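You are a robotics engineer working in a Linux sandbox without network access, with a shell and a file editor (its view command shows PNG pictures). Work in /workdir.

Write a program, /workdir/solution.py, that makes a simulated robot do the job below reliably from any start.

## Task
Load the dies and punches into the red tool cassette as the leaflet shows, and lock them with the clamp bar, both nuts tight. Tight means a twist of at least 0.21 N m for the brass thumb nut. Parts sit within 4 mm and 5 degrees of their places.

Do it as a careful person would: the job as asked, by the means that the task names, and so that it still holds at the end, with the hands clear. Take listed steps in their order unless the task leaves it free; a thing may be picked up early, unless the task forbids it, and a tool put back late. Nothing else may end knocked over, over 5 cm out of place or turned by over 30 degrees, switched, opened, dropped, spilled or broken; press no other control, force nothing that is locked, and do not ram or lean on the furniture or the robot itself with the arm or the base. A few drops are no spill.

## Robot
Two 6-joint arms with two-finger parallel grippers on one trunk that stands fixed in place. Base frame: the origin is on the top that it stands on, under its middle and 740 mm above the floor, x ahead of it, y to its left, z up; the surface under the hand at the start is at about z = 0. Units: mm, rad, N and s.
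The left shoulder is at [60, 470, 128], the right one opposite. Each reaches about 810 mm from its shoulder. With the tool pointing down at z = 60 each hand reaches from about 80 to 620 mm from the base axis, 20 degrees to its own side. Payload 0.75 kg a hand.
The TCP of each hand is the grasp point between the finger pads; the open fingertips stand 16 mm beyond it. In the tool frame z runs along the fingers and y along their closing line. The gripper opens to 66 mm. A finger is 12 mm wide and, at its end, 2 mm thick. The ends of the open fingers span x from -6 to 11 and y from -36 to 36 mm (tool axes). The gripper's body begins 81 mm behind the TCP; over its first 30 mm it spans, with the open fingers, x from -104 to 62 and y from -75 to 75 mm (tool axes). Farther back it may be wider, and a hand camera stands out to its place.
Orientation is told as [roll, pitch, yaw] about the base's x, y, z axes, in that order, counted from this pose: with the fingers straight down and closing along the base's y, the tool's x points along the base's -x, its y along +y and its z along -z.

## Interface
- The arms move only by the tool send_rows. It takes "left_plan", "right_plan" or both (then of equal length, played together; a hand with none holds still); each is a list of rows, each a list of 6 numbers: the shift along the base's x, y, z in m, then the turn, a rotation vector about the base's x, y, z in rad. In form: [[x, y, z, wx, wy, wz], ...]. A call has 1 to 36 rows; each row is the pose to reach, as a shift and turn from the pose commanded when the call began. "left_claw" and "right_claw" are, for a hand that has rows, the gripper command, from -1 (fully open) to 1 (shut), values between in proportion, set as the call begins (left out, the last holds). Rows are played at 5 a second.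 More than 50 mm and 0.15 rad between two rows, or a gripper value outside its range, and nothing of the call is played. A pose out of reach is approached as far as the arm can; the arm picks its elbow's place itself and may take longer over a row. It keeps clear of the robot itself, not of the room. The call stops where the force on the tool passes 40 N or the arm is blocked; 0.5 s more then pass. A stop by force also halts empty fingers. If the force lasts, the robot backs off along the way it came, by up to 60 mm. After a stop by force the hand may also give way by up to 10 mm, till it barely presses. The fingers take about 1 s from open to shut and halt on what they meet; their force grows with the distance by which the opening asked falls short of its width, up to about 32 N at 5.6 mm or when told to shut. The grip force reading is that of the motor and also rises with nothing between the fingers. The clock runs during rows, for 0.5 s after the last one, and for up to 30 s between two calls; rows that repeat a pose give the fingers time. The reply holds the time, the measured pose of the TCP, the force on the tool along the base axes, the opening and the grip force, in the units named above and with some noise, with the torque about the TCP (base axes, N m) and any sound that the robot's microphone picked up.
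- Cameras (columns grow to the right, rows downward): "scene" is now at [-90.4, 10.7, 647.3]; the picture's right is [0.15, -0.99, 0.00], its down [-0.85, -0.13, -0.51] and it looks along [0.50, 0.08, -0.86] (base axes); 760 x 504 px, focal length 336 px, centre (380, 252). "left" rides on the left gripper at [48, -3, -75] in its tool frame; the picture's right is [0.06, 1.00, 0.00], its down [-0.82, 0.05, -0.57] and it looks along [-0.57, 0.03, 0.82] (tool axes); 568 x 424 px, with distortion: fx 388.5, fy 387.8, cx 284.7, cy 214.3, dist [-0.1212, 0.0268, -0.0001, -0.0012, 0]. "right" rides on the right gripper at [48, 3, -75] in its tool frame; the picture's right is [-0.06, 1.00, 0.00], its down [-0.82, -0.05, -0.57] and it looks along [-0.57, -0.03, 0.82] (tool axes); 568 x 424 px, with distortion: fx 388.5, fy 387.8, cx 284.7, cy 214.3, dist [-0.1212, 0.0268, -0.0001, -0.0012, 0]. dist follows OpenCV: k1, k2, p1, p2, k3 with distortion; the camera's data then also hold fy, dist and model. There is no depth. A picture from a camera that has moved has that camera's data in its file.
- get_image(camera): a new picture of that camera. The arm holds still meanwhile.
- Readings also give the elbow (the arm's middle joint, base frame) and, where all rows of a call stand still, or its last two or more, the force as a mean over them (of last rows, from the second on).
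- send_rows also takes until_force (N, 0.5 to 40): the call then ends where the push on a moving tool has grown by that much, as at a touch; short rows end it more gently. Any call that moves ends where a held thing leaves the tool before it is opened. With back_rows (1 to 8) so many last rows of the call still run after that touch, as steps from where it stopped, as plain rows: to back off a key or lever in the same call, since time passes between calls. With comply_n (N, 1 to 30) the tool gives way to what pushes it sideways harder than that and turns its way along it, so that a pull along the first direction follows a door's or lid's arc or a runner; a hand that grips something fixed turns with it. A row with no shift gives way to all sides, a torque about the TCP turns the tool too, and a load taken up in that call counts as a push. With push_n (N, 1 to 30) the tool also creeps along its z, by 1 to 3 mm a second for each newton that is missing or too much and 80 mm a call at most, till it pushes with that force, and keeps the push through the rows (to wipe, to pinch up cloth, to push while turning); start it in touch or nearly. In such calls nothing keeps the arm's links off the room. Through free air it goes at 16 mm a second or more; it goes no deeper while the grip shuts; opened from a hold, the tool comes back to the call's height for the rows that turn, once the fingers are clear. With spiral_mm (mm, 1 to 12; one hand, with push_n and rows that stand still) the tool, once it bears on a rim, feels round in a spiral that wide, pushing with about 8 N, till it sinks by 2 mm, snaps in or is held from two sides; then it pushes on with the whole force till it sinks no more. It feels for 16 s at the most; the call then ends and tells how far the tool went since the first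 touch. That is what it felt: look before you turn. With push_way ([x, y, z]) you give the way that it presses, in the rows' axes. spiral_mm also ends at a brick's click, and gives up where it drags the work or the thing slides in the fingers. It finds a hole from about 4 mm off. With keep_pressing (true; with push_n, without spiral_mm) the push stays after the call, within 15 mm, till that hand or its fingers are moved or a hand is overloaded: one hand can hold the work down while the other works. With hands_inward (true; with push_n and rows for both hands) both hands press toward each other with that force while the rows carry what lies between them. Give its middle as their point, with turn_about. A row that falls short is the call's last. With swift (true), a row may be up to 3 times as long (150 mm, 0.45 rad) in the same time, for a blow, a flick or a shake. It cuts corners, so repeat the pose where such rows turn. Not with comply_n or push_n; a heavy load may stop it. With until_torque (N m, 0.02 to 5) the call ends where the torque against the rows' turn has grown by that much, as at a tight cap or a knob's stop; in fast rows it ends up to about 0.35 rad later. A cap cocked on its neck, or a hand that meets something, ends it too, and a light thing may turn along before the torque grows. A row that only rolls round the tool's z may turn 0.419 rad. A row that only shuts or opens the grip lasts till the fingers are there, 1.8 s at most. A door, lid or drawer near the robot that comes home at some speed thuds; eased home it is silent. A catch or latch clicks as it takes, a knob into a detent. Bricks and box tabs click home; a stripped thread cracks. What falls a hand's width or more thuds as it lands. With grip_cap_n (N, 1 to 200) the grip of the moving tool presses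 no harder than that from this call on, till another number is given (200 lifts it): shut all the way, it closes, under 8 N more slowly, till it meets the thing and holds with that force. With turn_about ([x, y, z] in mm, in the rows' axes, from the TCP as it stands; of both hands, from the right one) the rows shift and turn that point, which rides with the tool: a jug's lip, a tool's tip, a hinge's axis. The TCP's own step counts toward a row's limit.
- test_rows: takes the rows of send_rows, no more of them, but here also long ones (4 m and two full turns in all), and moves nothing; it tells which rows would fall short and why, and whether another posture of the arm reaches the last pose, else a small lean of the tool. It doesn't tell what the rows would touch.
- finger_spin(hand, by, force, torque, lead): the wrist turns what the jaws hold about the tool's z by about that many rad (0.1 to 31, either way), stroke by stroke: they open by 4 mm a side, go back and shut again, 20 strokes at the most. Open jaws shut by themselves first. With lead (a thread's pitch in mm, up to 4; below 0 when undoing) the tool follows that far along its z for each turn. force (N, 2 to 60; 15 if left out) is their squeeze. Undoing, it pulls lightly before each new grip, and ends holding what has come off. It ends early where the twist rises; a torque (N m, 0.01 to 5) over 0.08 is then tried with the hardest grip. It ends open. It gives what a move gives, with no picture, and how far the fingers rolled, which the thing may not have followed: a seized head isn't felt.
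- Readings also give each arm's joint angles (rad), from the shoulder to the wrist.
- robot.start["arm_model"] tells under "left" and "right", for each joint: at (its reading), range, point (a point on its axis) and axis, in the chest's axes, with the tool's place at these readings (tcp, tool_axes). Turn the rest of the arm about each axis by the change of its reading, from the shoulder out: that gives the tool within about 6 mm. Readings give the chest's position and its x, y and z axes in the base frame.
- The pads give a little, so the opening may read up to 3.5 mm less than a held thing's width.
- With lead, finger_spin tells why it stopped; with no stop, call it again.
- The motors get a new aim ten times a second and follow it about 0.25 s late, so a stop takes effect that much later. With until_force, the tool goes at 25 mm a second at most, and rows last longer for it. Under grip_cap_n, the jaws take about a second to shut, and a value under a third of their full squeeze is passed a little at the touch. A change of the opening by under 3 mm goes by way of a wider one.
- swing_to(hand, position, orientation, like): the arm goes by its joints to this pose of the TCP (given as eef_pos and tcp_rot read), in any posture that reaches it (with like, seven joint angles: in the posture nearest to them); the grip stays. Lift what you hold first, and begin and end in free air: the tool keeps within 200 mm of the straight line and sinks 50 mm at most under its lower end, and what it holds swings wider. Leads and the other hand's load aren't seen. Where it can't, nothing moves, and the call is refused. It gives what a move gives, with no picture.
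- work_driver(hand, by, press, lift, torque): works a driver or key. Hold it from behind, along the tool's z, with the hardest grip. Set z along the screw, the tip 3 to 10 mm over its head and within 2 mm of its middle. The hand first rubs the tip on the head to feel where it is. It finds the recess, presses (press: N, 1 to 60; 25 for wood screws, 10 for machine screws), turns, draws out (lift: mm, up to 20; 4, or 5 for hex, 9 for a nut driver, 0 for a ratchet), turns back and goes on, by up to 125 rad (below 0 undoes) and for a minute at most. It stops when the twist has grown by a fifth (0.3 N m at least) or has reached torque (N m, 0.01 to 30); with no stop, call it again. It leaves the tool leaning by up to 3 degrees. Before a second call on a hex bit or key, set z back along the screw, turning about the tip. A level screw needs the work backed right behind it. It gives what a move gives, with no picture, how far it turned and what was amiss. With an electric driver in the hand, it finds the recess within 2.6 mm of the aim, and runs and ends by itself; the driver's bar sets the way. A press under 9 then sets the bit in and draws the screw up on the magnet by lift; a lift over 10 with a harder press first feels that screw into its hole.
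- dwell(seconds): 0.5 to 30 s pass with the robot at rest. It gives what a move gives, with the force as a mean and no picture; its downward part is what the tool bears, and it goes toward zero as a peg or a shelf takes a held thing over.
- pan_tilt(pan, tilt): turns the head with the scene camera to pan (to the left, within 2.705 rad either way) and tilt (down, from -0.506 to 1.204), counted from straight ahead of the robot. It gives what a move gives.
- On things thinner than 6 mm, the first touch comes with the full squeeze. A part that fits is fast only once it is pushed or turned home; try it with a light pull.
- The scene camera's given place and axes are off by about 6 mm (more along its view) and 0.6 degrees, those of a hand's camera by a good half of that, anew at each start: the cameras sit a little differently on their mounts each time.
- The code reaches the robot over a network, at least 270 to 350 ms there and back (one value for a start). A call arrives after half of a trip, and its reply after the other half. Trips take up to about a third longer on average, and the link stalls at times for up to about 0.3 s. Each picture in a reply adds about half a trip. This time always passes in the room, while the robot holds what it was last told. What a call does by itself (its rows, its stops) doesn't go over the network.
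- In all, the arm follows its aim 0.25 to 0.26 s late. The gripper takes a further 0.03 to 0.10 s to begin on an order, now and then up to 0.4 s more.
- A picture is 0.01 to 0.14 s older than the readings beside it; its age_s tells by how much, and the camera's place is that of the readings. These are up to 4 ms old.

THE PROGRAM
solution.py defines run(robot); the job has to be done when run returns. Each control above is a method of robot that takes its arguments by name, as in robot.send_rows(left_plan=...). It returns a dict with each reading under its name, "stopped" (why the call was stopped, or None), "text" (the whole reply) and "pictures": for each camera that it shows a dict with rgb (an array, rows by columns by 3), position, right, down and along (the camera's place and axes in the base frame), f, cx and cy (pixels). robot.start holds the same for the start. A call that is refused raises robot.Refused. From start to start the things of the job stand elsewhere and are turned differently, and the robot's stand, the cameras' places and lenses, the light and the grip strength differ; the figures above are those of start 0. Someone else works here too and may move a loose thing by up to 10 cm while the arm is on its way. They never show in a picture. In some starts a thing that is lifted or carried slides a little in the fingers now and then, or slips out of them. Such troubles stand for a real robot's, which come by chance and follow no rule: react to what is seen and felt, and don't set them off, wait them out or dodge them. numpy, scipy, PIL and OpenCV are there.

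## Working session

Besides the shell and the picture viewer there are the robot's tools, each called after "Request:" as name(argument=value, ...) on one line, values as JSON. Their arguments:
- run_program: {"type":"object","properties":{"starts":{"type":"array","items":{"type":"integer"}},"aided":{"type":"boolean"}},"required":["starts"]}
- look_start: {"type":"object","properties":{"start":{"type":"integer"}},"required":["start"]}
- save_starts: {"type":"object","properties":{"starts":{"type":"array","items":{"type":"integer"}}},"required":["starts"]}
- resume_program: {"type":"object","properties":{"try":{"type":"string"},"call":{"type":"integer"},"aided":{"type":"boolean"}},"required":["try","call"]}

Start 0 reads:
clock: 0.0
left_eef_pos: [338.0, 247.4, 232.9]
left_tcp_rot: [0.007, 0.007, 0.0]
left_wrist_force: [-1.0, -0.3, -0.6]
left_ft_torque: [0.01, 0.01, 0.02]
left_opening: 66.2
left_grip_force: 0.0
left_joint angles: [0.675, -0.005, 0.0, 1.56, 0.0, 1.597, 0.674]
left_elbow: [105.9, 433.1, 428.8]
right_eef_pos: [342.3, -91.9, 231.6]
right_tcp_rot: [-0.01, 0.006, 0.002]
right_wrist_force: [-0.8, -1.7, -0.2]
right_ft_torque: [-0.01, -0.01, 0.0]
right_opening: 65.9
right_grip_force: 0.2
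right_joint angles: [0.93, 0.431, 0.0, 0.953, -0.002, 1.77, 0.929]
right_elbow: [169.7, -325.9, 376.5]
chest position: [0.1, 0.1, 128.1]
chest axes: [[1.0, -0.0002, 0.0], [0.0002, 1.0, 0.0], [0.0, 0.0, 1.0]]
head pan, tilt: [0.154, 1.035]
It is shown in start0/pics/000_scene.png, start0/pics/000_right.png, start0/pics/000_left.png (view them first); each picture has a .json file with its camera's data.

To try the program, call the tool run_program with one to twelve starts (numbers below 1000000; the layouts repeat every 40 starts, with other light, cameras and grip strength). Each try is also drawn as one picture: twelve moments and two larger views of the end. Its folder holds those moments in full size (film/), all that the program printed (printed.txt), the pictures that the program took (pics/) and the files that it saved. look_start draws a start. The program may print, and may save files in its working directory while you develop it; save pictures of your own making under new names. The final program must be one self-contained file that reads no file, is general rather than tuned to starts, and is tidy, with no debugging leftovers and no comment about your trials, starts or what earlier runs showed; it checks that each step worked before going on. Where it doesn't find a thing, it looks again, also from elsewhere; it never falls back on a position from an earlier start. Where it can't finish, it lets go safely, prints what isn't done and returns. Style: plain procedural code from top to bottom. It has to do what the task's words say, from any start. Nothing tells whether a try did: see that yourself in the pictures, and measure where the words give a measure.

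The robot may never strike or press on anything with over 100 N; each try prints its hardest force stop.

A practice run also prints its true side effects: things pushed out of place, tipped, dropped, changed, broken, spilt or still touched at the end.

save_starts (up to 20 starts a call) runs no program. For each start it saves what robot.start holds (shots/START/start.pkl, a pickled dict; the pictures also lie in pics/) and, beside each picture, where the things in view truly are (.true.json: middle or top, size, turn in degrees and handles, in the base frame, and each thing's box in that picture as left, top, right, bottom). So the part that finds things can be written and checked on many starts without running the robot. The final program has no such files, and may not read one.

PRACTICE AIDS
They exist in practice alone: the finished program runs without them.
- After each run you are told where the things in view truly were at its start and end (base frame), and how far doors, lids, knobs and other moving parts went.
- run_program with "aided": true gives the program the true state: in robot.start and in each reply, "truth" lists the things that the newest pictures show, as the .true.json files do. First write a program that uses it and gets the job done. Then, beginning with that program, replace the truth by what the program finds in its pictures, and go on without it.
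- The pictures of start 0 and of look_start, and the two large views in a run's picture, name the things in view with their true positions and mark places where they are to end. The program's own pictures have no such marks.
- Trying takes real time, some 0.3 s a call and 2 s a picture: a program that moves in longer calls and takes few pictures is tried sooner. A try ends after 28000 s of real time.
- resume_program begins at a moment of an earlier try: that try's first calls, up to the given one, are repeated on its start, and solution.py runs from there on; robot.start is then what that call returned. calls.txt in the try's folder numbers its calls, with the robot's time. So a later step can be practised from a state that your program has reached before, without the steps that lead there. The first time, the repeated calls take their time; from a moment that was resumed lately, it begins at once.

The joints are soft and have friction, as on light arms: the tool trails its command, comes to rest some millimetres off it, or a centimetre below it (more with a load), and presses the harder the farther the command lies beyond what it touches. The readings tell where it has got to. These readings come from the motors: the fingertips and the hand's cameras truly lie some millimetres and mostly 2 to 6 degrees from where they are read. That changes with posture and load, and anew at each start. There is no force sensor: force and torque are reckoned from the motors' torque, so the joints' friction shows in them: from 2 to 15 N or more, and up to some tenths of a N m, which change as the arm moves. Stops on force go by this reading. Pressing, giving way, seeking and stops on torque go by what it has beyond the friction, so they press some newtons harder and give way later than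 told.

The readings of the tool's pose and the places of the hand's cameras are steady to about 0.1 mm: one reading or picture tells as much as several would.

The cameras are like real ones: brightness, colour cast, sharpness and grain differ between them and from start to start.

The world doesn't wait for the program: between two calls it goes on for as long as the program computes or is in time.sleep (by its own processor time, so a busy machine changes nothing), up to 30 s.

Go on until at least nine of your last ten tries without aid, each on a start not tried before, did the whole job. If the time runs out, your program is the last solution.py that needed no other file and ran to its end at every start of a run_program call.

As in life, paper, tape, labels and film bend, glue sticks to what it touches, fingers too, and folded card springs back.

```bash
cd /workdir; ls -laR . | head -50; for f in start0/pics/*.json; do echo $f; cat $f; echo; done; nproc; free -g; python3 -c "import cv2, scipy, numpy; print(cv2.__version__, scipy.__version__, numpy.__version__)"
```

```text
.:
total 16
drwxr-xr-x  4 agent agent 4096 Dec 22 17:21 .
drwxr-xr-x 22 root  root  4096 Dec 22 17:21 ..
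drwxr-xr-x  2 agent agent 4096 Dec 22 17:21 pics
drwxr-xr-x  3 agent agent 4096 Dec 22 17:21 start0

./pics:
total 8
drwxr-xr-x 2 agent agent 4096 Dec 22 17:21 .
drwxr-xr-x 4 agent agent 4096 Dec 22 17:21 ..

./start0:
total 12
drwxr-xr-x 3 agent agent 4096 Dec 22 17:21 .
drwxr-xr-x 4 agent agent 4096 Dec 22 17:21 ..
drwxr-xr-x 2 agent agent 4096 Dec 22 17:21 pics

./start0/pics:
total 1028
drwxr-xr-x 2 agent agent   4096 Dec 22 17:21 .
drwxr-xr-x 3 agent agent   4096 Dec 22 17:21 ..
-rw-r--r-- 1 agent agent    275 Jan  1  1970 000_left.json
-rw-r--r-- 1 agent agent 288075 Jan  1  1970 000_left.png
-rw-r--r-- 1 agent agent    277 Jan  1  1970 000_right.json
-rw-r--r-- 1 agent agent 269944 Jan  1  1970 000_right.png
-rw-r--r-- 1 agent agent    191 Jan  1  1970 000_scene.json
-rw-r--r-- 1 agent agent 467812 Jan  1  1970 000_scene.png
start0/pics/000_left.json
{"position": [289.8, 244.6, 307.8], "right": [-0.0575, 0.9983, 0.0078], "down": [0.8208, 0.0428, 0.5696], "along": [0.5682, 0.0392, -0.8219], "f": 388.5, "cx": 284.7, "cy": 214.3, "fy": 387.8, "dist": [-0.1212, 0.0268, -0.0001, -0.0012, 0], "model": "radial", "age_s": 0.039}
start0/pics/000_right.json
{"position": [294.5, -87.6, 305.8], "right": [0.0603, 0.9981, -0.0109], "down": [0.8197, -0.0433, 0.5711], "along": [0.5696, -0.0434, -0.8208], "f": 388.5, "cx": 284.7, "cy": 214.3, "fy": 387.8, "dist": [-0.1212, 0.0268, -0.0001, -0.0012, 0], "model": "radial", "age_s": 0.036}
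start0/pics/000_scene.json
{"position": [-90.4, 10.7, 647.3], "right": [0.1525, -0.9883, 0.0], "down": [-0.8501, -0.1312, -0.51], "along": [0.504, 0.0778, -0.8602], "f": 336.2, "cx": 380.0, "cy": 252.0, "age_s": 0.041}
2
               total        used        free      shared  buff/cache   available
Mem:               3           0           3           0           0           3
Swap:              0           0           0
4.12.0 1.16.1 2.3.5
```

View /workdir/start0/pics/000_scene.png

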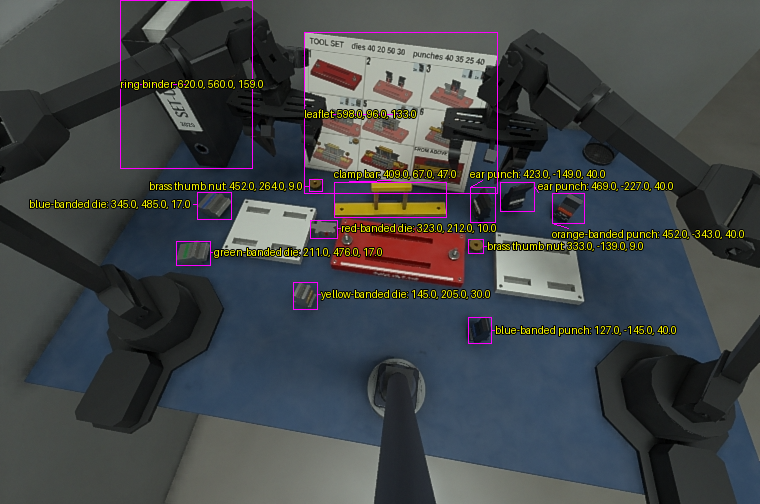

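View /workdir/start0/pics/000_right.png

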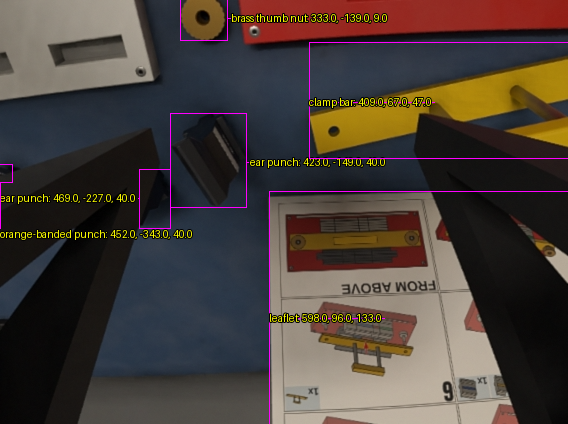

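View /workdir/start0/pics/000_left.png

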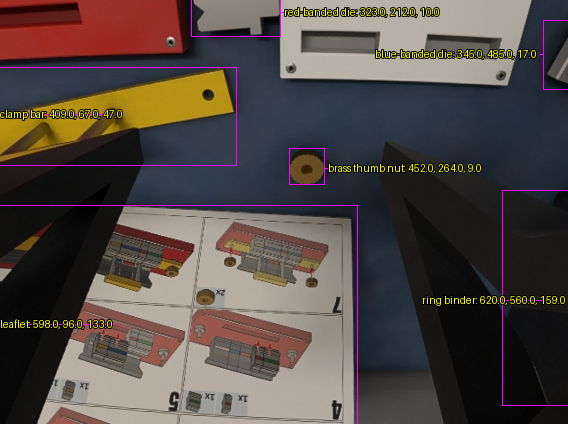

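Request:
save_starts(starts=[0,1,2,3,4,5,6,7,8,9,10,11,12,13,14,15,16,17,18,19])

```text
shots/0: start.pkl, pics/000_scene.true.json, pics/000_right.true.json, pics/000_left.true.json
shots/1: start.pkl, pics/000_scene.true.json, pics/000_right.true.json, pics/000_left.true.json
shots/2: start.pkl, pics/000_scene.true.json, pics/000_right.true.json, pics/000_left.true.json
shots/3: start.pkl, pics/000_scene.true.json, pics/000_right.true.json, pics/000_left.true.json
shots/4: start.pkl, pics/000_scene.true.json, pics/000_right.true.json, pics/000_left.true.json
shots/5: start.pkl, pics/000_scene.true.json, pics/000_right.true.json, pics/000_left.true.json
shots/6: start.pkl, pics/000_scene.true.json, pics/000_right.true.json, pics/000_left.true.json
shots/7: start.pkl, pics/000_scene.true.json, pics/000_right.true.json, pics/000_left.true.json
shots/8: start.pkl, pics/000_scene.true.json, pics/000_right.true.json, pics/000_left.true.json
shots/9: start.pkl, pics/000_scene.true.json, pics/000_right.true.json, pics/000_left.true.json
shots/10: start.pkl, pics/000_scene.true.json, pics/000_right.true.json, pics/000_left.true.json
shots/11: start.pkl, pics/000_scene.true.json, pics/000_right.true.json, pics/000_left.true.json
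shots/12: start.pkl, pics/000_scene.true.json, pics/000_right.true.json, pics/000_left.true.json
shots/13: start.pkl, pics/000_scene.true.json, pics/000_right.true.json, pics/000_left.true.json
shots/14: start.pkl, pics/000_scene.true.json, pics/000_right.true.json, pics/000_left.true.json
shots/15: start.pkl, pics/000_scene.true.json, pics/000_right.true.json, pics/000_left.true.json
shots/16: start.pkl, pics/000_scene.true.json, pics/000_right.true.json, pics/000_left.true.json
shots/17: start.pkl, pics/000_scene.true.json, pics/000_right.true.json, pics/000_left.true.json
shots/18: start.pkl, pics/000_scene.true.json, pics/000_right.true.json, pics/000_left.true.json
shots/19: start.pkl, pics/000_scene.true.json, pics/000_right.true.json, pics/000_left.true.json
```

Request:
look_start(start=1)

```text
clock: 0.0
left_eef_pos: [347.0, 69.5, 231.0]
left_tcp_rot: [0.01, 0.011, -0.004]
left_wrist_force: [0.4, -1.8, 0.6]
left_ft_torque: [0.02, 0.02, 0.0]
left_opening: 65.8
left_grip_force: 0.0
left_joint angles: [0.948, 0.539, 0.0, 0.775, 0.003, 1.841, 0.944]
left_elbow: [179.0, 303.2, 357.3]
right_eef_pos: [330.8, -256.8, 263.9]
right_tcp_rot: [-0.009, 0.007, 0.002]
right_wrist_force: [-0.4, -0.9, -0.4]
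right_ft_torque: [0.05, -0.02, 0.03]
right_opening: 65.8
right_grip_force: 0.1
right_joint angles: [0.668, -0.035, 0.0, 1.494, -0.002, 1.695, 0.667]
right_elbow: [96.4, -439.0, 429.1]
chest position: [0.1, -0.1, 128.0]
chest axes: [[1.0, -0.0002, 0.0], [0.0002, 1.0, 0.0], [0.0, 0.0, 1.0]]
head pan, tilt: [0.016, 0.988]
pictures: runs/002_start1/pics/000_scene.png, runs/002_start1/pics/000_right.png, runs/002_start1/pics/000_left.png
```

Request:
save_starts(starts=[20,21,22,23,24,25,26,27,28,29,30,31,32,33,34,35,36,37,38,39])

```text
shots/20: start.pkl, pics/000_scene.true.json, pics/000_right.true.json, pics/000_left.true.json
shots/21: start.pkl, pics/000_scene.true.json, pics/000_right.true.json, pics/000_left.true.json
shots/22: start.pkl, pics/000_scene.true.json, pics/000_right.true.json, pics/000_left.true.json
shots/23: start.pkl, pics/000_scene.true.json, pics/000_right.true.json, pics/000_left.true.json
shots/24: start.pkl, pics/000_scene.true.json, pics/000_right.true.json, pics/000_left.true.json
shots/25: start.pkl, pics/000_scene.true.json, pics/000_right.true.json, pics/000_left.true.json
shots/26: start.pkl, pics/000_scene.true.json, pics/000_right.true.json, pics/000_left.true.json
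shots/27: start.pkl, pics/000_scene.true.json, pics/000_right.true.json, pics/000_left.true.json
shots/28: start.pkl, pics/000_scene.true.json, pics/000_right.true.json, pics/000_left.true.json
shots/29: start.pkl, pics/000_scene.true.json, pics/000_right.true.json, pics/000_left.true.json
shots/30: start.pkl, pics/000_scene.true.json, pics/000_right.true.json, pics/000_left.true.json
shots/31: start.pkl, pics/000_scene.true.json, pics/000_right.true.json, pics/000_left.true.json
shots/32: start.pkl, pics/000_scene.true.json, pics/000_right.true.json, pics/000_left.true.json
shots/33: start.pkl, pics/000_scene.true.json, pics/000_right.true.json, pics/000_left.true.json
shots/34: start.pkl, pics/000_scene.true.json, pics/000_right.true.json, pics/000_left.true.json
shots/35: start.pkl, pics/000_scene.true.json, pics/000_right.true.json, pics/000_left.true.json
shots/36: start.pkl, pics/000_scene.true.json, pics/000_right.true.json, pics/000_left.true.json
shots/37: start.pkl, pics/000_scene.true.json, pics/000_right.true.json, pics/000_left.true.json
shots/38: start.pkl, pics/000_scene.true.json, pics/000_right.true.json, pics/000_left.true.json
shots/39: start.pkl, pics/000_scene.true.json, pics/000_right.true.json, pics/000_left.true.json
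```

```bash
cd /workdir; ls shots/0 shots/0/pics runs/*; cat shots/0/pics/000_scene.true.json; python3 -c "
import pickle
d=pickle.load(open('shots/0/start.pkl','rb'))
for k,v in d.items():
    if k=='pictures':
        for c,p in v.items():
            print(c,{a:(b if a!='rgb' else b.shape) for a,b in p.items()})
    else: print(k,repr(v))
"
```

```text
runs/002_start1:
pics

shots/0:
pics
start.pkl

shots/0/pics:
000_left.json
000_left.png
000_left.true.json
000_right.json
000_right.png
000_right.true.json
000_scene.json
000_scene.png
000_scene.true.json
{"time_s": 0.0, "things": [{"name": "green-banded die", "centre": [211.0, 476.0, 17.0], "size": [40.0, 36.0, 59.0], "yaw": 12.0, "tilt": 98, "foot_top_z": [-5.0, 39.0], "box": [176, 241, 210, 265]}, {"name": "red-banded die", "centre": [323.0, 212.0, 10.0], "size": [20.0, 36.0, 59.0], "yaw": -63.0, "tilt": 90, "foot_top_z": [0.0, 20.0], "box": [310, 220, 337, 238]}, {"name": "blue-banded die", "centre": [345.0, 485.0, 17.0], "size": [50.0, 36.0, 59.0], "yaw": -14.0, "tilt": 98, "foot_top_z": [-5.0, 39.0], "box": [197, 192, 231, 219]}, {"name": "yellow-banded die", "centre": [145.0, 205.0, 30.0], "size": [30.0, 36.0, 59.0], "yaw": 171.0, "tilt": 0, "foot_top_z": [0.0, 59.0], "box": [293, 282, 317, 309]}, {"name": "ear punch", "centre": [469.0, -227.0, 40.0], "size": [52.0, 36.0, 80.0], "yaw": -63.0, "tilt": 0, "foot_top_z": [0.0, 81.0], "box": [500, 182, 534, 211]}, {"name": "orange-banded punch", "centre": [452.0, -343.0, 40.0], "size": [35.0, 36.0, 80.0], "yaw": -121.0, "tilt": 0, "foot_top_z": [0.0, 81.0], "box": [552, 193, 584, 223]}, {"name": "blue-banded punch", "centre": [127.0, -145.0, 40.0], "size": [25.0, 36.0, 80.0], "yaw": 12.0, "tilt": 0, "foot_top_z": [0.0, 81.0], "box": [468, 317, 491, 343]}, {"name":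 "ear punch", "centre": [423.0, -149.0, 40.0], "size": [52.0, 36.0, 80.0], "yaw": -160.0, "tilt": 0, "foot_top_z": [0.0, 81.0], "box": [470, 187, 495, 222]}, {"name": "clamp bar", "centre": [409.0, 67.0, 47.0], "size": [270.0, 35.0, 94.0], "yaw": -80.0, "tilt": 0, "foot_top_z": [0.0, 94.0], "box": [334, 182, 446, 217]}, {"name": "brass thumb nut", "centre": [452.0, 264.0, 9.0], "size": [30.0, 30.0, 17.0], "yaw": 44.0, "tilt": 0, "foot_top_z": [0.0, 17.0], "box": [309, 179, 322, 191]}, {"name": "brass thumb nut", "centre": [333.0, -139.0, 9.0], "size": [30.0, 30.0, 17.0], "yaw": -40.0, "tilt": 0, "foot_top_z": [0.0, 17.0], "box": [468, 239, 483, 253]}, {"name": "leaflet", "centre": [598.0, 96.0, 133.0], "size": [420.0, 193.0, 265.0], "yaw": -93.0, "tilt": 0, "foot_top_z": [0.0, 265.0], "box": [304, 32, 497, 193]}, {"name": "ring binder", "centre": [620.0, 560.0, 159.0], "size": [78.0, 285.0, 318.0], "yaw": -88.0, "tilt": 0, "foot_top_z": [0.0, 318.0], "box": [120, 0, 252, 168]}]}stopped None
text 'clock: 0.0\nleft_eef_pos: [338.0, 247.4, 232.9]\nleft_tcp_rot: [0.007, 0.007, 0.0]\nleft_wrist_force: [-1.0, -0.3, -0.6]\nleft_ft_torque: [0.01, 0.01, 0.02]\nleft_opening: 66.2\nleft_grip_force: 0.0\nleft_joint angles: [0.675, -0.005, 0.0, 1.56, 0.0, 1.597, 0.674]\nleft_elbow: [105.9, 433.1, 428.8]\nright_eef_pos: [342.3, -91.9, 231.6]\nright_tcp_rot: [-0.01, 0.006, 0.002]\nright_wrist_force: [-0.8, -1.7, -0.2]\nright_ft_torque: [-0.01, -0.01, 0.0]\nright_opening: 65.9\nright_grip_force: 0.2\nright_joint angles: [0.93, 0.431, 0.0, 0.953, -0.002, 1.77, 0.929]\nright_elbow: [169.7, -325.9, 376.5]\nchest position: [0.1, 0.1, 128.1]\nchest axes: [[1.0, -0.0002, 0.0], [0.0002, 1.0, 0.0], [0.0, 0.0, 1.0]]\nhead pan, tilt: [0.154, 1.035]'
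clock 0.0
left_eef_pos [338.0, 247.4, 232.9]
left_tcp_rot [0.007, 0.007, 0.0]
left_wrist_force [-1.0, -0.3, -0.6]
left_ft_torque [0.01, 0.01, 0.02]
left_opening 66.2
left_grip_force 0.0
left_joint angles [0.675, -0.005, 0.0, 1.56, 0.0, 1.597, 0.674]
left_elbow [105.9, 433.1, 428.8]
right_eef_pos [342.3, -91.9, 231.6]
right_tcp_rot [-0.01, 0.006, 0.002]
right_wrist_force [-0.8, -1.7, -0.2]
right_ft_torque [-0.01, -0.01, 0.0]
right_opening 65.9
right_grip_force 0.2
right_joint angles [0.93, 0.431, 0.0, 0.953, -0.002, 1.77, 0.929]
right_elbow [169.7, -325.9, 376.5]
chest position [0.1, 0.1, 128.1]
chest axes [[1.0, -0.0002, 0.0], [0.0002, 1.0, 0.0], [0.0, 0.0, 1.0]]
head pan, tilt [0.154, 1.035]
scene {'position': array([-90.4,  10.7, 647.3]), 'right': array([ 0.1525, -0.9883,  0.    ]), 'down': array([-0.8501, -0.1312, -0.51  ]), 'along': array([ 0.504 ,  0.0778, -0.8602]), 'f': 336.2, 'cx': 380.0, 'cy': 252.0, 'age_s': 0.041, 'rgb': (504, 760, 3)}
right {'position': array([294.5, -87.6, 305.8]), 'right': array([ 0.0603,  0.9981, -0.0109]), 'down': array([ 0.8197, -0.0433,  0.5711]), 'along': array([ 0.5696, -0.0434, -0.8208]), 'f': 388.5, 'cx': 284.7, 'cy': 214.3, 'fy': 387.8, 'dist': array([-1.212e-01,  2.680e-02, -1.000e-04, -1.200e-03,  0.000e+00]), 'model': 'radial', 'age_s': 0.036, 'rgb': (424, 568, 3)}
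left {'position': array([289.8, 244.6, 307.8]), 'right': array([-0.0575,  0.9983,  0.0078]), 'down': array([0.8208, 0.0428, 0.5696]), 'along': array([ 0.5682,  0.0392, -0.8219]), 'f': 388.5, 'cx': 284.7, 'cy': 214.3, 'fy': 387.8, 'dist': array([-1.212e-01,  2.680e-02, -1.000e-04, -1.200e-03,  0.000e+00]), 'model': 'radial', 'age_s': 0.039, 'rgb': (424, 568, 3)}
arm_model {'left': {'at': [0.67544, -0.00454, 0.0, 1.5605, -0.0007, 1.59698, 0.67405], 'range': [[-3.05433, 3.05433], [-1.81514, 1.22173], [0.0, 0.0], [0.03491, 3.10669], [-3.05433, 3.05433], [-1.8326, 2.19911], [-3.05433, 3.05433]], 'point': [[60.0, 470.0, -48.0], [60.0, 470.0, 0.0], [60.0, 470.0, 0.0], [105.4, 433.6, 300.3], [261.5, 308.6, 303.2], [339.5, 246.0, 304.7], [338.6, 246.9, 200.0]], 'axis': [[0.0, 0.0, -1.0], [0.6253, 0.7804, 0.0], [0.0, 0.0, 0.0], [0.6253, 0.7804, 0.0], [-0.7803, 0.6252, -0.0147], [0.6253, 0.7804, 0.0008], [0.0084, -0.0077, 0.9999]], 'slides': [False, False, False, False, False, False, False], 'tcp': [337.9, 247.6, 105.0], 'tool_axes': [[-1.0, 0.0006, 0.0076], [0.0006, 1.0, 0.0077], [-0.0076, 0.0077, -0.9999]]}, 'right': {'at': [0.93026, 0.4311, 0.0, 0.95365, -0.00087, 1.76924, 0.92782], 'range': [[-3.05433, 3.05433], [-1.81514, 1.22173], [0.0, 0.0], [0.03491, 3.10669], [-3.05433, 3.05433], [-1.8326, 2.19911], [-3.05433, 3.05433]], 'point': [[60.0, -470.0, -48.0], [60.0, -470.0, 0.0], [60.0, -470.0, 0.0], [167.3, -326.1, 247.7], [284.7, -168.5, 284.7], [343.5, -89.7, 303.2], [342.8, -90.8, 198.4]], 'axis': [[0.0, 0.0, 1.0], [-0.8017, 0.5977, 0.0], [0.0, 0.0, 0.0], [-0.8017, 0.5977, 0.0], [0.5874, 0.7879, 0.185], [-0.8016, 0.5978, -0.0009], [-0.0067, -0.0105, -0.9999]], 'slides': [False, False, False, False, False, False, False], 'tcp': [342.2, -91.8, 103.5], 'tool_axes': [[-1.0, -0.0014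, 0.0059], [-0.0015, 0.9999, -0.0105], [-0.0059, -0.0105, -0.9999]]}}
```

View /workdir/runs/002_start1/pics/000_scene.png

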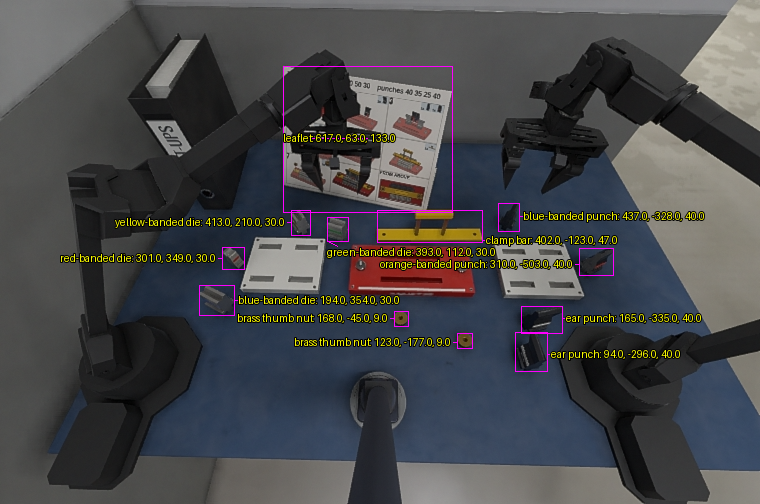

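```bash
cd /workdir; cat > show_truth.py <<'E'
import json,sys
for s in range(40):
    T={}
    th=json.load(open(f'shots/{s}/pics/000_scene.true.json'))['things']
    print('---',s)
    for t in th:
        print('   ',t['name'][:22].ljust(22),t.get('centre'),t.get('size'),t.get('yaw'),t.get('tilt'), [k for k in t if k not in ('name','centre','size','yaw','tilt','foot_top_z','box')])
E
python3 show_truth.py | head -230
```

```text
--- 0
    green-banded die       [211.0, 476.0, 17.0] [40.0, 36.0, 59.0] 12.0 98 []
    red-banded die         [323.0, 212.0, 10.0] [20.0, 36.0, 59.0] -63.0 90 []
    blue-banded die        [345.0, 485.0, 17.0] [50.0, 36.0, 59.0] -14.0 98 []
    yellow-banded die      [145.0, 205.0, 30.0] [30.0, 36.0, 59.0] 171.0 0 []
    ear punch              [469.0, -227.0, 40.0] [52.0, 36.0, 80.0] -63.0 0 []
    orange-banded punch    [452.0, -343.0, 40.0] [35.0, 36.0, 80.0] -121.0 0 []
    blue-banded punch      [127.0, -145.0, 40.0] [25.0, 36.0, 80.0] 12.0 0 []
    ear punch              [423.0, -149.0, 40.0] [52.0, 36.0, 80.0] -160.0 0 []
    clamp bar              [409.0, 67.0, 47.0] [270.0, 35.0, 94.0] -80.0 0 []
    brass thumb nut        [452.0, 264.0, 9.0] [30.0, 30.0, 17.0] 44.0 0 []
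    brass thumb nut        [333.0, -139.0, 9.0] [30.0, 30.0, 17.0] -40.0 0 []
    leaflet                [598.0, 96.0, 133.0] [420.0, 193.0, 265.0] -93.0 0 []
    ring binder            [620.0, 560.0, 159.0] [78.0, 285.0, 318.0] -88.0 0 []
--- 1
    green-banded die       [393.0, 112.0, 30.0] [40.0, 36.0, 59.0] -109.0 0 []
    red-banded die         [301.0, 349.0, 30.0] [20.0, 36.0, 59.0] -32.0 0 []
    blue-banded die        [194.0, 354.0, 30.0] [50.0, 36.0, 59.0] 65.0 0 []
    yellow-banded die      [413.0, 210.0, 30.0] [30.0, 36.0, 59.0] 37.0 0 []
    ear punch              [94.0, -296.0, 40.0] [52.0, 36.0, 80.0] 4.0 0 []
    orange-banded punch    [310.0, -503.0, 40.0] [35.0, 36.0, 80.0] 116.0 0 []
    blue-banded punch      [437.0, -328.0, 40.0] [25.0, 36.0, 80.0] 150.0 0 []
    ear punch              [165.0, -335.0, 40.0] [52.0, 36.0, 80.0] -76.0 0 []
    clamp bar              [402.0, -123.0, 47.0] [270.0, 35.0, 94.0] -88.0 0 []
    brass thumb nut        [168.0, -45.0, 9.0] [30.0, 30.0, 17.0] 134.0 0 []
    brass thumb nut        [123.0, -177.0, 9.0] [30.0, 30.0, 17.0] -170.0 0 []
    leaflet                [617.0, 63.0, 133.0] [420.0, 193.0, 265.0] -104.0 0 []
--- 2
    green-banded die       [113.0, 132.0, 30.0] [40.0, 36.0, 59.0] 152.0 0 []
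    red-banded die         [76.0, 305.0, 30.0] [20.0, 36.0, 59.0] 10.0 0 []
    blue-banded die        [490.0, 332.0, 30.0] [50.0, 36.0, 59.0] 103.0 0 []
    yellow-banded die      [477.0, 412.0, 30.0] [30.0, 36.0, 59.0] 131.0 0 []
    ear punch              [289.0, -139.0, 40.0] [52.0, 36.0, 80.0] 123.0 0 []
    orange-banded punch    [442.0, -372.0, 40.0] [35.0, 36.0, 80.0] 120.0 0 []
    blue-banded punch      [514.0, -281.0, 40.0] [25.0, 36.0, 80.0] 175.0 0 []
    ear punch              [148.0, -302.0, 14.0] [52.0, 36.0, 80.0] 166.0 102 []
    clamp bar              [428.0, 32.0, 47.0] [270.0, 35.0, 94.0] 105.0 0 []
    brass thumb nut        [109.0, 231.0, 9.0] [30.0, 30.0, 17.0] 148.0 0 []
    brass thumb nut        [398.0, -176.0, 9.0] [30.0, 30.0, 17.0] -46.0 0 []
    leaflet                [613.0, -24.0, 133.0] [420.0, 193.0, 265.0] -88.0 0 []
--- 3
    green-banded die       [508.0, 247.0, 30.0] [40.0, 36.0, 59.0] -86.0 0 []
    red-banded die         [324.0, 417.0, 30.0] [20.0, 36.0, 59.0] -44.0 0 []
    blue-banded die        [97.0, 302.0, 30.0] [50.0, 36.0, 59.0] -55.0 0 []
    yellow-banded die      [27.0, 129.0, 30.0] [30.0, 36.0, 59.0] -162.0 0 []
    ear punch              [332.0, -200.0, 40.0] [52.0, 36.0, 80.0] 102.0 0 []
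    orange-banded punch    [125.0, -236.0, 40.0] [35.0, 36.0, 80.0] 73.0 0 []
    blue-banded punch      [455.0, -284.0, 14.0] [25.0, 36.0, 80.0] -113.0 102 []
    ear punch              [239.0, -480.0, 40.0] [52.0, 36.0, 80.0] -82.0 0 []
    clamp bar              [435.0, 27.0, 47.0] [270.0, 35.0, 94.0] -85.0 0 []
    brass thumb nut        [169.0, -99.0, 9.0] [30.0, 30.0, 17.0] -61.0 0 []
    brass thumb nut        [411.0, -371.0, 9.0] [30.0, 30.0, 17.0] -73.0 0 []
    leaflet                [626.0, -108.0, 133.0] [420.0, 193.0, 265.0] -100.0 0 []
--- 4
    green-banded die       [412.0, 366.0, 17.0] [40.0, 36.0, 59.0] -17.0 98 []
    red-banded die         [204.0, 56.0, 30.0] [20.0, 36.0, 59.0] 64.0 0 []
    blue-banded die        [180.0, 178.0, 17.0] [50.0, 36.0, 59.0] 38.0 98 []
    yellow-banded die      [212.0, 430.0, 15.0] [30.0, 36.0, 59.0] 108.0 90 []
    ear punch              [33.0, -211.0, 40.0] [52.0, 36.0, 80.0] -60.0 0 []
    orange-banded punch    [431.0, -480.0, 40.0] [35.0, 36.0, 80.0] 39.0 0 []
    blue-banded punch      [442.0, -190.0, 40.0] [25.0, 36.0, 80.0] 70.0 0 []
    ear punch              [222.0, -200.0, 40.0] [52.0, 36.0, 80.0] -76.0 0 []
    clamp bar              [426.0, 7.0, 47.0] [270.0, 35.0, 94.0] -88.0 0 []
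    brass thumb nut        [153.0, 133.0, 9.0] [30.0, 30.0, 17.0] 3.0 0 []
    brass thumb nut        [69.0, -58.0, 9.0] [30.0, 30.0, 17.0] 32.0 0 []
    leaflet                [595.0, -50.0, 133.0] [420.0, 193.0, 265.0] -88.0 0 []
--- 5
    green-banded die       [406.0, 199.0, 30.0] [40.0, 36.0, 59.0] -177.0 0 []
    red-banded die         [188.0, 59.0, 30.0] [20.0, 36.0, 59.0] -80.0 0 []
    blue-banded die        [110.0, -44.0, 30.0] [50.0, 36.0, 59.0] 179.0 0 []
    yellow-banded die      [180.0, 167.0, 30.0] [30.0, 36.0, 59.0] 103.0 0 []
    ear punch              [444.0, -456.0, 14.0] [52.0, 36.0, 80.0] 67.0 102 []
    orange-banded punch    [328.0, -529.0, 14.0] [35.0, 36.0, 80.0] 37.0 102 []
    blue-banded punch      [309.0, -241.0, 26.0] [25.0, 36.0, 80.0] 88.0 68 []
    ear punch              [194.0, -102.0, 40.0] [52.0, 36.0, 80.0] -159.0 0 []
    clamp bar              [425.0, 24.0, 47.0] [270.0, 35.0, 94.0] 76.0 0 []
    brass thumb nut        [427.0, 255.0, 9.0] [30.0, 30.0, 17.0] -74.0 0 []
    brass thumb nut        [222.0, -536.0, 9.0] [30.0, 30.0, 17.0] 50.0 0 []
    ring binder            [620.0, 460.0, 159.0] [78.0, 285.0, 318.0] -88.0 0 []
--- 6
    green-banded die       [37.0, 289.0, 30.0] [40.0, 36.0, 59.0] -60.0 0 []
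    red-banded die         [295.0, 180.0, 30.0] [20.0, 36.0, 59.0] 94.0 0 []
    blue-banded die        [126.0, 234.0, 30.0] [50.0, 36.0, 59.0] -116.0 0 []
    yellow-banded die      [408.0, 257.0, 30.0] [30.0, 36.0, 59.0] 107.0 0 []
    ear punch              [95.0, -108.0, 40.0] [52.0, 36.0, 80.0] -77.0 0 []
    orange-banded punch    [128.0, 13.0, 40.0] [35.0, 36.0, 80.0] 152.0 0 []
    blue-banded punch      [376.0, -271.0, 40.0] [25.0, 36.0, 80.0] 175.0 0 []
    ear punch              [237.0, -469.0, 40.0] [52.0, 36.0, 80.0] -124.0 0 []
    clamp bar              [387.0, -74.0, 47.0] [270.0, 35.0, 94.0] -87.0 0 []
    brass thumb nut        [341.0, 401.0, 9.0] [30.0, 30.0, 17.0] -163.0 0 []
    brass thumb nut        [318.0, -206.0, 9.0] [30.0, 30.0, 17.0] -3.0 0 []
    leaflet                [568.0, -83.0, 133.0] [420.0, 193.0, 265.0] -100.0 0 []
--- 7
    green-banded die       [149.0, 105.0, 30.0] [40.0, 36.0, 59.0] 74.0 0 []
    red-banded die         [223.0, 487.0, 30.0] [20.0, 36.0, 59.0] -134.0 0 []
    blue-banded die        [443.0, 328.0, 30.0] [50.0, 36.0, 59.0] -76.0 0 []
    yellow-banded die      [429.0, 259.0, 30.0] [30.0, 36.0, 59.0] 8.0 0 []
    ear punch              [260.0, -154.0, 24.0] [52.0, 36.0, 80.0] -85.0 101 []
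    orange-banded punch    [221.0, -427.0, 14.0] [35.0, 36.0, 80.0] 143.0 102 []
    blue-banded punch      [428.0, -261.0, 40.0] [25.0, 36.0, 80.0] 167.0 0 []
    ear punch              [116.0, 35.0, 40.0] [52.0, 36.0, 80.0] -178.0 0 []
    clamp bar              [413.0, 40.0, 47.0] [270.0, 35.0, 94.0] -88.0 0 []
    brass thumb nut        [196.0, -164.0, 9.0] [30.0, 30.0, 17.0] -34.0 0 []
    brass thumb nut        [460.0, -147.0, 9.0] [30.0, 30.0, 17.0] 96.0 0 []
    leaflet                [595.0, 78.0, 133.0] [420.0, 193.0, 265.0] -88.0 0 []
--- 8
    green-banded die       [46.0, 314.0, 30.0] [40.0, 36.0, 59.0] 78.0 0 []
    red-banded die         [485.0, 512.0, 30.0] [20.0, 36.0, 59.0] 68.0 0 []
    blue-banded die        [193.0, 501.0, 17.0] [50.0, 36.0, 59.0] -85.0 98 []
    yellow-banded die      [444.0, 308.0, 30.0] [30.0, 36.0, 59.0] 165.0 0 []
    ear punch              [96.0, -229.0, 40.0] [52.0, 36.0, 80.0] -39.0 0 []
    orange-banded punch    [86.0, 86.0, 40.0] [35.0, 36.0, 80.0] 20.0 0 []
    blue-banded punch      [106.0, -160.0, 40.0] [25.0, 36.0, 80.0] -132.0 0 []
    ear punch              [438.0, -84.0, 40.0] [52.0, 36.0, 80.0] 136.0 0 []
    clamp bar              [416.0, 113.0, 47.0] [270.0, 35.0, 94.0] -85.0 0 []
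    brass thumb nut        [335.0, 306.0, 9.0] [30.0, 30.0, 17.0] 76.0 0 []
    brass thumb nut        [157.0, 15.0, 9.0] [30.0, 30.0, 17.0] 21.0 0 []
    pen pot                [690.0, -370.0, 49.0] [80.0, 80.0, 98.0] -90.0 0 []
--- 9
    green-banded die       [149.0, 99.0, 30.0] [40.0, 36.0, 59.0] -39.0 0 []
    red-banded die         [260.0, 222.0, 30.0] [20.0, 36.0, 59.0] -43.0 0 []
    blue-banded die        [39.0, 207.0, 30.0] [50.0, 36.0, 59.0] 0.0 0 []
    yellow-banded die      [347.0, 218.0, 30.0] [30.0, 36.0, 59.0] 70.0 0 []
    ear punch              [193.0, -407.0, 40.0] [52.0, 36.0, 80.0] -138.0 0 []
    orange-banded punch    [409.0, -79.0, 40.0] [35.0, 36.0, 80.0] 12.0 0 []
    blue-banded punch      [258.0, -150.0, 14.0] [25.0, 36.0, 80.0] -109.0 102 []
    ear punch              [161.0, -1.0, 40.0] [52.0, 36.0, 80.0] -96.0 0 []
    clamp bar              [445.0, 158.0, 47.0] [270.0, 35.0, 94.0] 85.0 0 []
    brass thumb nut        [369.0, 31.0, 9.0] [30.0, 30.0, 17.0] 93.0 0 []
    brass thumb nut        [96.0, -203.0, 9.0] [30.0, 30.0, 17.0] -96.0 0 []
    pen pot                [690.0, -470.0, 49.0] [80.0, 80.0, 98.0] -90.0 0 []
    leaflet                [631.0, -44.0, 133.0] [420.0, 193.0, 265.0] -91.0 0 []
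--- 10
    green-banded die       [278.0, 208.0, 30.0] [40.0, 36.0, 59.0] 119.0 0 []
    red-banded die         [95.0, 342.0, 30.0] [20.0, 36.0, 59.0] 104.0 0 []
    blue-banded die        [102.0, 271.0, 30.0] [50.0, 36.0, 59.0] 125.0 0 []
    yellow-banded die      [263.0, 493.0, 17.0] [30.0, 36.0, 59.0] -165.0 98 []
    ear punch              [439.0, -171.0, 40.0] [52.0, 36.0, 80.0] 127.0 0 []
    orange-banded punch    [177.0, 52.0, 40.0] [35.0, 36.0, 80.0] -66.0 0 []
    blue-banded punch      [423.0, -350.0, 40.0] [25.0, 36.0, 80.0] -126.0 0 []
    ear punch              [45.0, -251.0, 40.0] [52.0, 36.0, 80.0] -139.0 0 []
    clamp bar              [402.0, 60.0, 47.0] [270.0, 35.0, 94.0] -85.0 0 []
    brass thumb nut        [494.0, 45.0, 9.0] [30.0, 30.0, 17.0] -52.0 0 []
    brass thumb nut        [292.0, -413.0, 9.0] [30.0, 30.0, 17.0] -89.0 0 []
    leaflet                [636.0, -13.0, 133.0] [420.0, 193.0, 265.0] -89.0 0 []
--- 11
    green-banded die       [439.0, 189.0, 30.0] [40.0, 36.0, 59.0] 31.0 0 []
    red-banded die         [486.0, 377.0, 30.0] [20.0, 36.0, 59.0] -169.0 0 []
    blue-banded die        [144.0, 250.0, 30.0] [50.0, 36.0, 59.0] -160.0 0 []
    yellow-banded die      [378.0, 65.0, 30.0] [30.0, 36.0, 59.0] 121.0 0 []
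    ear punch              [93.0, -183.0, 40.0] [52.0, 36.0, 80.0] 84.0 0 []
    orange-banded punch    [369.0, -383.0, 40.0] [35.0, 36.0, 80.0] 132.0 0 []
    blue-banded punch      [422.0, -6.0, 40.0] [25.0, 36.0, 80.0] -7.0 0 []
    ear punch              [409.0, -83.0, 40.0] [52.0, 36.0, 80.0] 71.0 0 []
    clamp bar              [123.0, 29.0, 47.0] [270.0, 35.0, 94.0] -90.0 0 []
    brass thumb nut        [422.0, 292.0, 9.0] [30.0, 30.0, 17.0] -22.0 0 []
    brass thumb nut        [435.0, -186.0, 9.0] [30.0, 30.0, 17.0] -44.0 0 []
    leaflet                [618.0, 107.0, 133.0] [420.0, 193.0, 265.0] -98.0 0 []
--- 12
    green-banded die       [198.0, 317.0, 30.0] [40.0, 36.0, 59.0] 116.0 0 []
    red-banded die         [212.0, 560.0, 30.0] [20.0, 36.0, 59.0] 77.0 0 []
    blue-banded die        [470.0, 398.0, 30.0] [50.0, 36.0, 59.0] 99.0 0 []
    yellow-banded die      [204.0, 224.0, 30.0] [30.0, 36.0, 59.0] 39.0 0 []
    ear punch              [443.0, -232.0, 40.0] [52.0, 36.0, 80.0] -51.0 0 []
    orange-banded punch    [462.0, -44.0, 40.0] [35.0, 36.0, 80.0] 86.0 0 []
    blue-banded punch      [134.0, -180.0, 40.0] [25.0, 36.0, 80.0] 145.0 0 []
    ear punch              [99.0, 114.0, 40.0] [52.0, 36.0, 80.0] -156.0 0 []
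    clamp bar              [399.0, 152.0, 47.0] [270.0, 35.0, 94.0] -83.0 0 []
    brass thumb nut        [467.0, 177.0, 9.0] [30.0, 30.0, 17.0] -10.0 0 []
    brass thumb nut        [131.0, -296.0, 9.0] [30.0, 30.0, 17.0] 127.0 0 []
    leaflet                [638.0, 57.0, 133.0] [420.0, 193.0, 265.0] -81.0 0 []
--- 13
    green-banded die       [364.0, 209.0, 17.0] [40.0, 36.0, 59.0] 80.0 98 []
    red-banded die         [260.0, 493.0, 10.0] [20.0, 36.0, 59.0] 149.0 90 []
    blue-banded die        [72.0, 272.0, 30.0] [50.0, 36.0, 59.0] 15.0 0 []
    yellow-banded die      [162.0, 212.0, 30.0] [30.0, 36.0, 59.0] 146.0 0 []
    ear punch              [53.0, -148.0, 40.0] [52.0, 36.0, 80.0] -139.0 0 []
    orange-banded punch    [509.0, -243.0, 40.0] [35.0, 36.0, 80.0] 70.0 0 []
    blue-banded punch      [446.0, -154.0, 40.0] [25.0, 36.0, 80.0] 56.0 0 []
    ear punch              [284.0, -393.0, 40.0] [52.0, 36.0, 80.0] 126.0 0 []
    clamp bar              [432.0, 162.0, 47.0] [270.0, 35.0, 94.0] 100.0 0 []
    brass thumb nut        [166.0, 151.0, 9.0] [30.0, 30.0, 17.0] 70.0 0 []
    brass thumb nut        [188.0, -62.0, 9.0] [30.0, 30.0, 17.0] -89.0 0 []
    leaflet                [623.0, 107.0, 133.0] [420.0, 193.0, 265.0] -98.0 0 []
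--- 14
    green-banded die       [330.0, 399.0, 30.0] [40.0, 36.0, 59.0] 53.0 0 []
    red-banded die         [142.0, -16.0, 30.0] [20.0, 36.0, 59.0] 75.0 0 []
    blue-banded die        [338.0, 153.0, 30.0] [50.0, 36.0, 59.0] -40.0 0 []
    yellow-banded die      [274.0, 160.0, 30.0] [30.0, 36.0, 59.0] 2.0 0 []
    ear punch              [178.0, -328.0, 40.0] [52.0, 36.0, 80.0] -64.0 0 []
    orange-banded punch    [470.0, -293.0, 40.0] [35.0, 36.0, 80.0] 124.0 0 []
    blue-banded punch      [219.0, -446.0, 40.0] [25.0, 36.0, 80.0] 10.0 0 []
    ear punch              [166.0, -119.0, 40.0] [52.0, 36.0, 80.0] 106.0 0 []
    clamp bar              [424.0, -30.0, 47.0] [270.0, 35.0, 94.0] 73.0 0 []
    brass thumb nut        [79.0, 134.0, 9.0] [30.0, 30.0, 17.0] -171.0 0 []
    brass thumb nut        [450.0, -412.0, 9.0] [30.0, 30.0, 17.0] 6.0 0 []
    leaflet                [633.0, 0.0, 133.0] [420.0, 193.0, 265.0] -83.0 0 []
    pen pot                [690.0, -520.0, 49.0] [80.0, 80.0, 98.0] -90.0 0 []
--- 15
    green-banded die       [420.0, 241.0, 30.0] [40.0, 36.0, 59.0] 160.0 0 []
    red-banded die         [79.0, 261.0, 30.0] [20.0, 36.0, 59.0] -34.0 0 []
    blue-banded die        [157.0, 74.0, 30.0] [50.0, 36.0, 59.0] -8.0 0 []
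    yellow-banded die      [149.0, 241.0, 30.0] [30.0, 36.0, 59.0] 39.0 0 []
    ear punch              [395.0, -141.0, 40.0] [52.0, 36.0, 80.0] -5.0 0 []
    orange-banded punch    [170.0, -151.0, 40.0] [35.0, 36.0, 80.0] 122.0 0 []
    blue-banded punch      [447.0, -270.0, 40.0] [25.0, 36.0, 80.0] 5.0 0 []
    ear punch              [171.0, -275.0, 40.0] [52.0, 36.0, 80.0] 26.0 0 []
    clamp bar              [436.0, 37.0, 47.0] [270.0, 35.0, 94.0] -89.0 0 []
    brass thumb nut        [102.0, 152.0, 9.0] [30.0, 30.0, 17.0] 89.0 0 []
    brass thumb nut        [170.0, -45.0, 9.0] [30.0, 30.0, 17.0] -98.0 0 []
    leaflet                [611.0, 101.0, 133.0] [420.0, 193.0, 265.0] -90.0 0 []
--- 16
    green-banded die       [514.0, 294.0, 30.0] [40.0, 36.0, 59.0] 100.0 0 []
    red-banded die         [458.0, 228.0, 30.0] [20.0, 36.0, 59.0] 0.0 0 []
    blue-banded die        [117.0, 99.0, 30.0] [50.0, 36.0, 59.0] -156.0 0 []
    yellow-banded die      [413.0, 304.0, 30.0] [30.0, 36.0, 59.0] -12.0 0 []
    ear punch              [115.0, -59.0, 40.0] [52.0, 36.0, 80.0] 90.0 0 []
    orange-banded punch    [16.0, -128.0, 40.0] [35.0, 36.0, 80.0] -78.0 0 []
    blue-banded punch      [410.0, -386.0, 40.0] [25.0, 36.0, 80.0] 62.0 0 []
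    ear punch              [448.0, -179.0, 40.0] [52.0, 36.0, 80.0] -119.0 0 []
    clamp bar              [406.0, 4.0, 47.0] [270.0, 35.0, 94.0] -106.0 0 []
    brass thumb nut        [100.0, 212.0, 9.0] [30.0, 30.0, 17.0] 101.0 0 []
    brass thumb nut        [131.0, -324.0, 9.0] [30.0, 30.0, 17.0] -63.0 0 []
    leaflet                [626.0, -23.0, 133.0] [420.0, 193.0, 265.0] -96.0 0 []
--- 17
    green-banded die       [136.0, 325.0, 30.0] [40.0, 36.0, 59.0] -173.0 0 []
    red-banded die         [45.0, 328.0, 30.0] [20.0, 36.0, 59.0] 178.0 0 []
    blue-banded die        [331.0, 201.0, 30.0] [50.0, 36.0, 59.0] -4.0 0 []
    yellow-banded die      [414.0, 392.0, 30.0] [30.0, 36.0, 59.0] 15.0 0 []
    ear punch              [353.0, -284.0, 40.0] [52.0, 36.0, 80.0] 65.0 0 []Traceback (most recent call last):
  File "/workdir/show_truth.py", line 7, in <module>
    print('   ',t['name'][:22].ljust(22),t.get('centre'),t.get('size'),t.get('yaw'),t.get('tilt'), [k for k in t if k not in ('name','centre','size','yaw','tilt','foot_top_z','box')])
    ~~~~~^^^^^^^^^^^^^^^^^^^^^^^^^^^^^^^^^^^^^^^^^^^^^^^^^^^^^^^^^^^^^^^^^^^^^^^^^^^^^^^^^^^^^^^^^^^^^^^^^^^^^^^^^^^^^^^^^^^^^^^^^^^^^^^^^^^^^^^^^^^^^^^^^^^^^^^^^^^^^^^^^^^^^^^^^^^^^^
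BrokenPipeError: [Errno 32] Broken pipe
```

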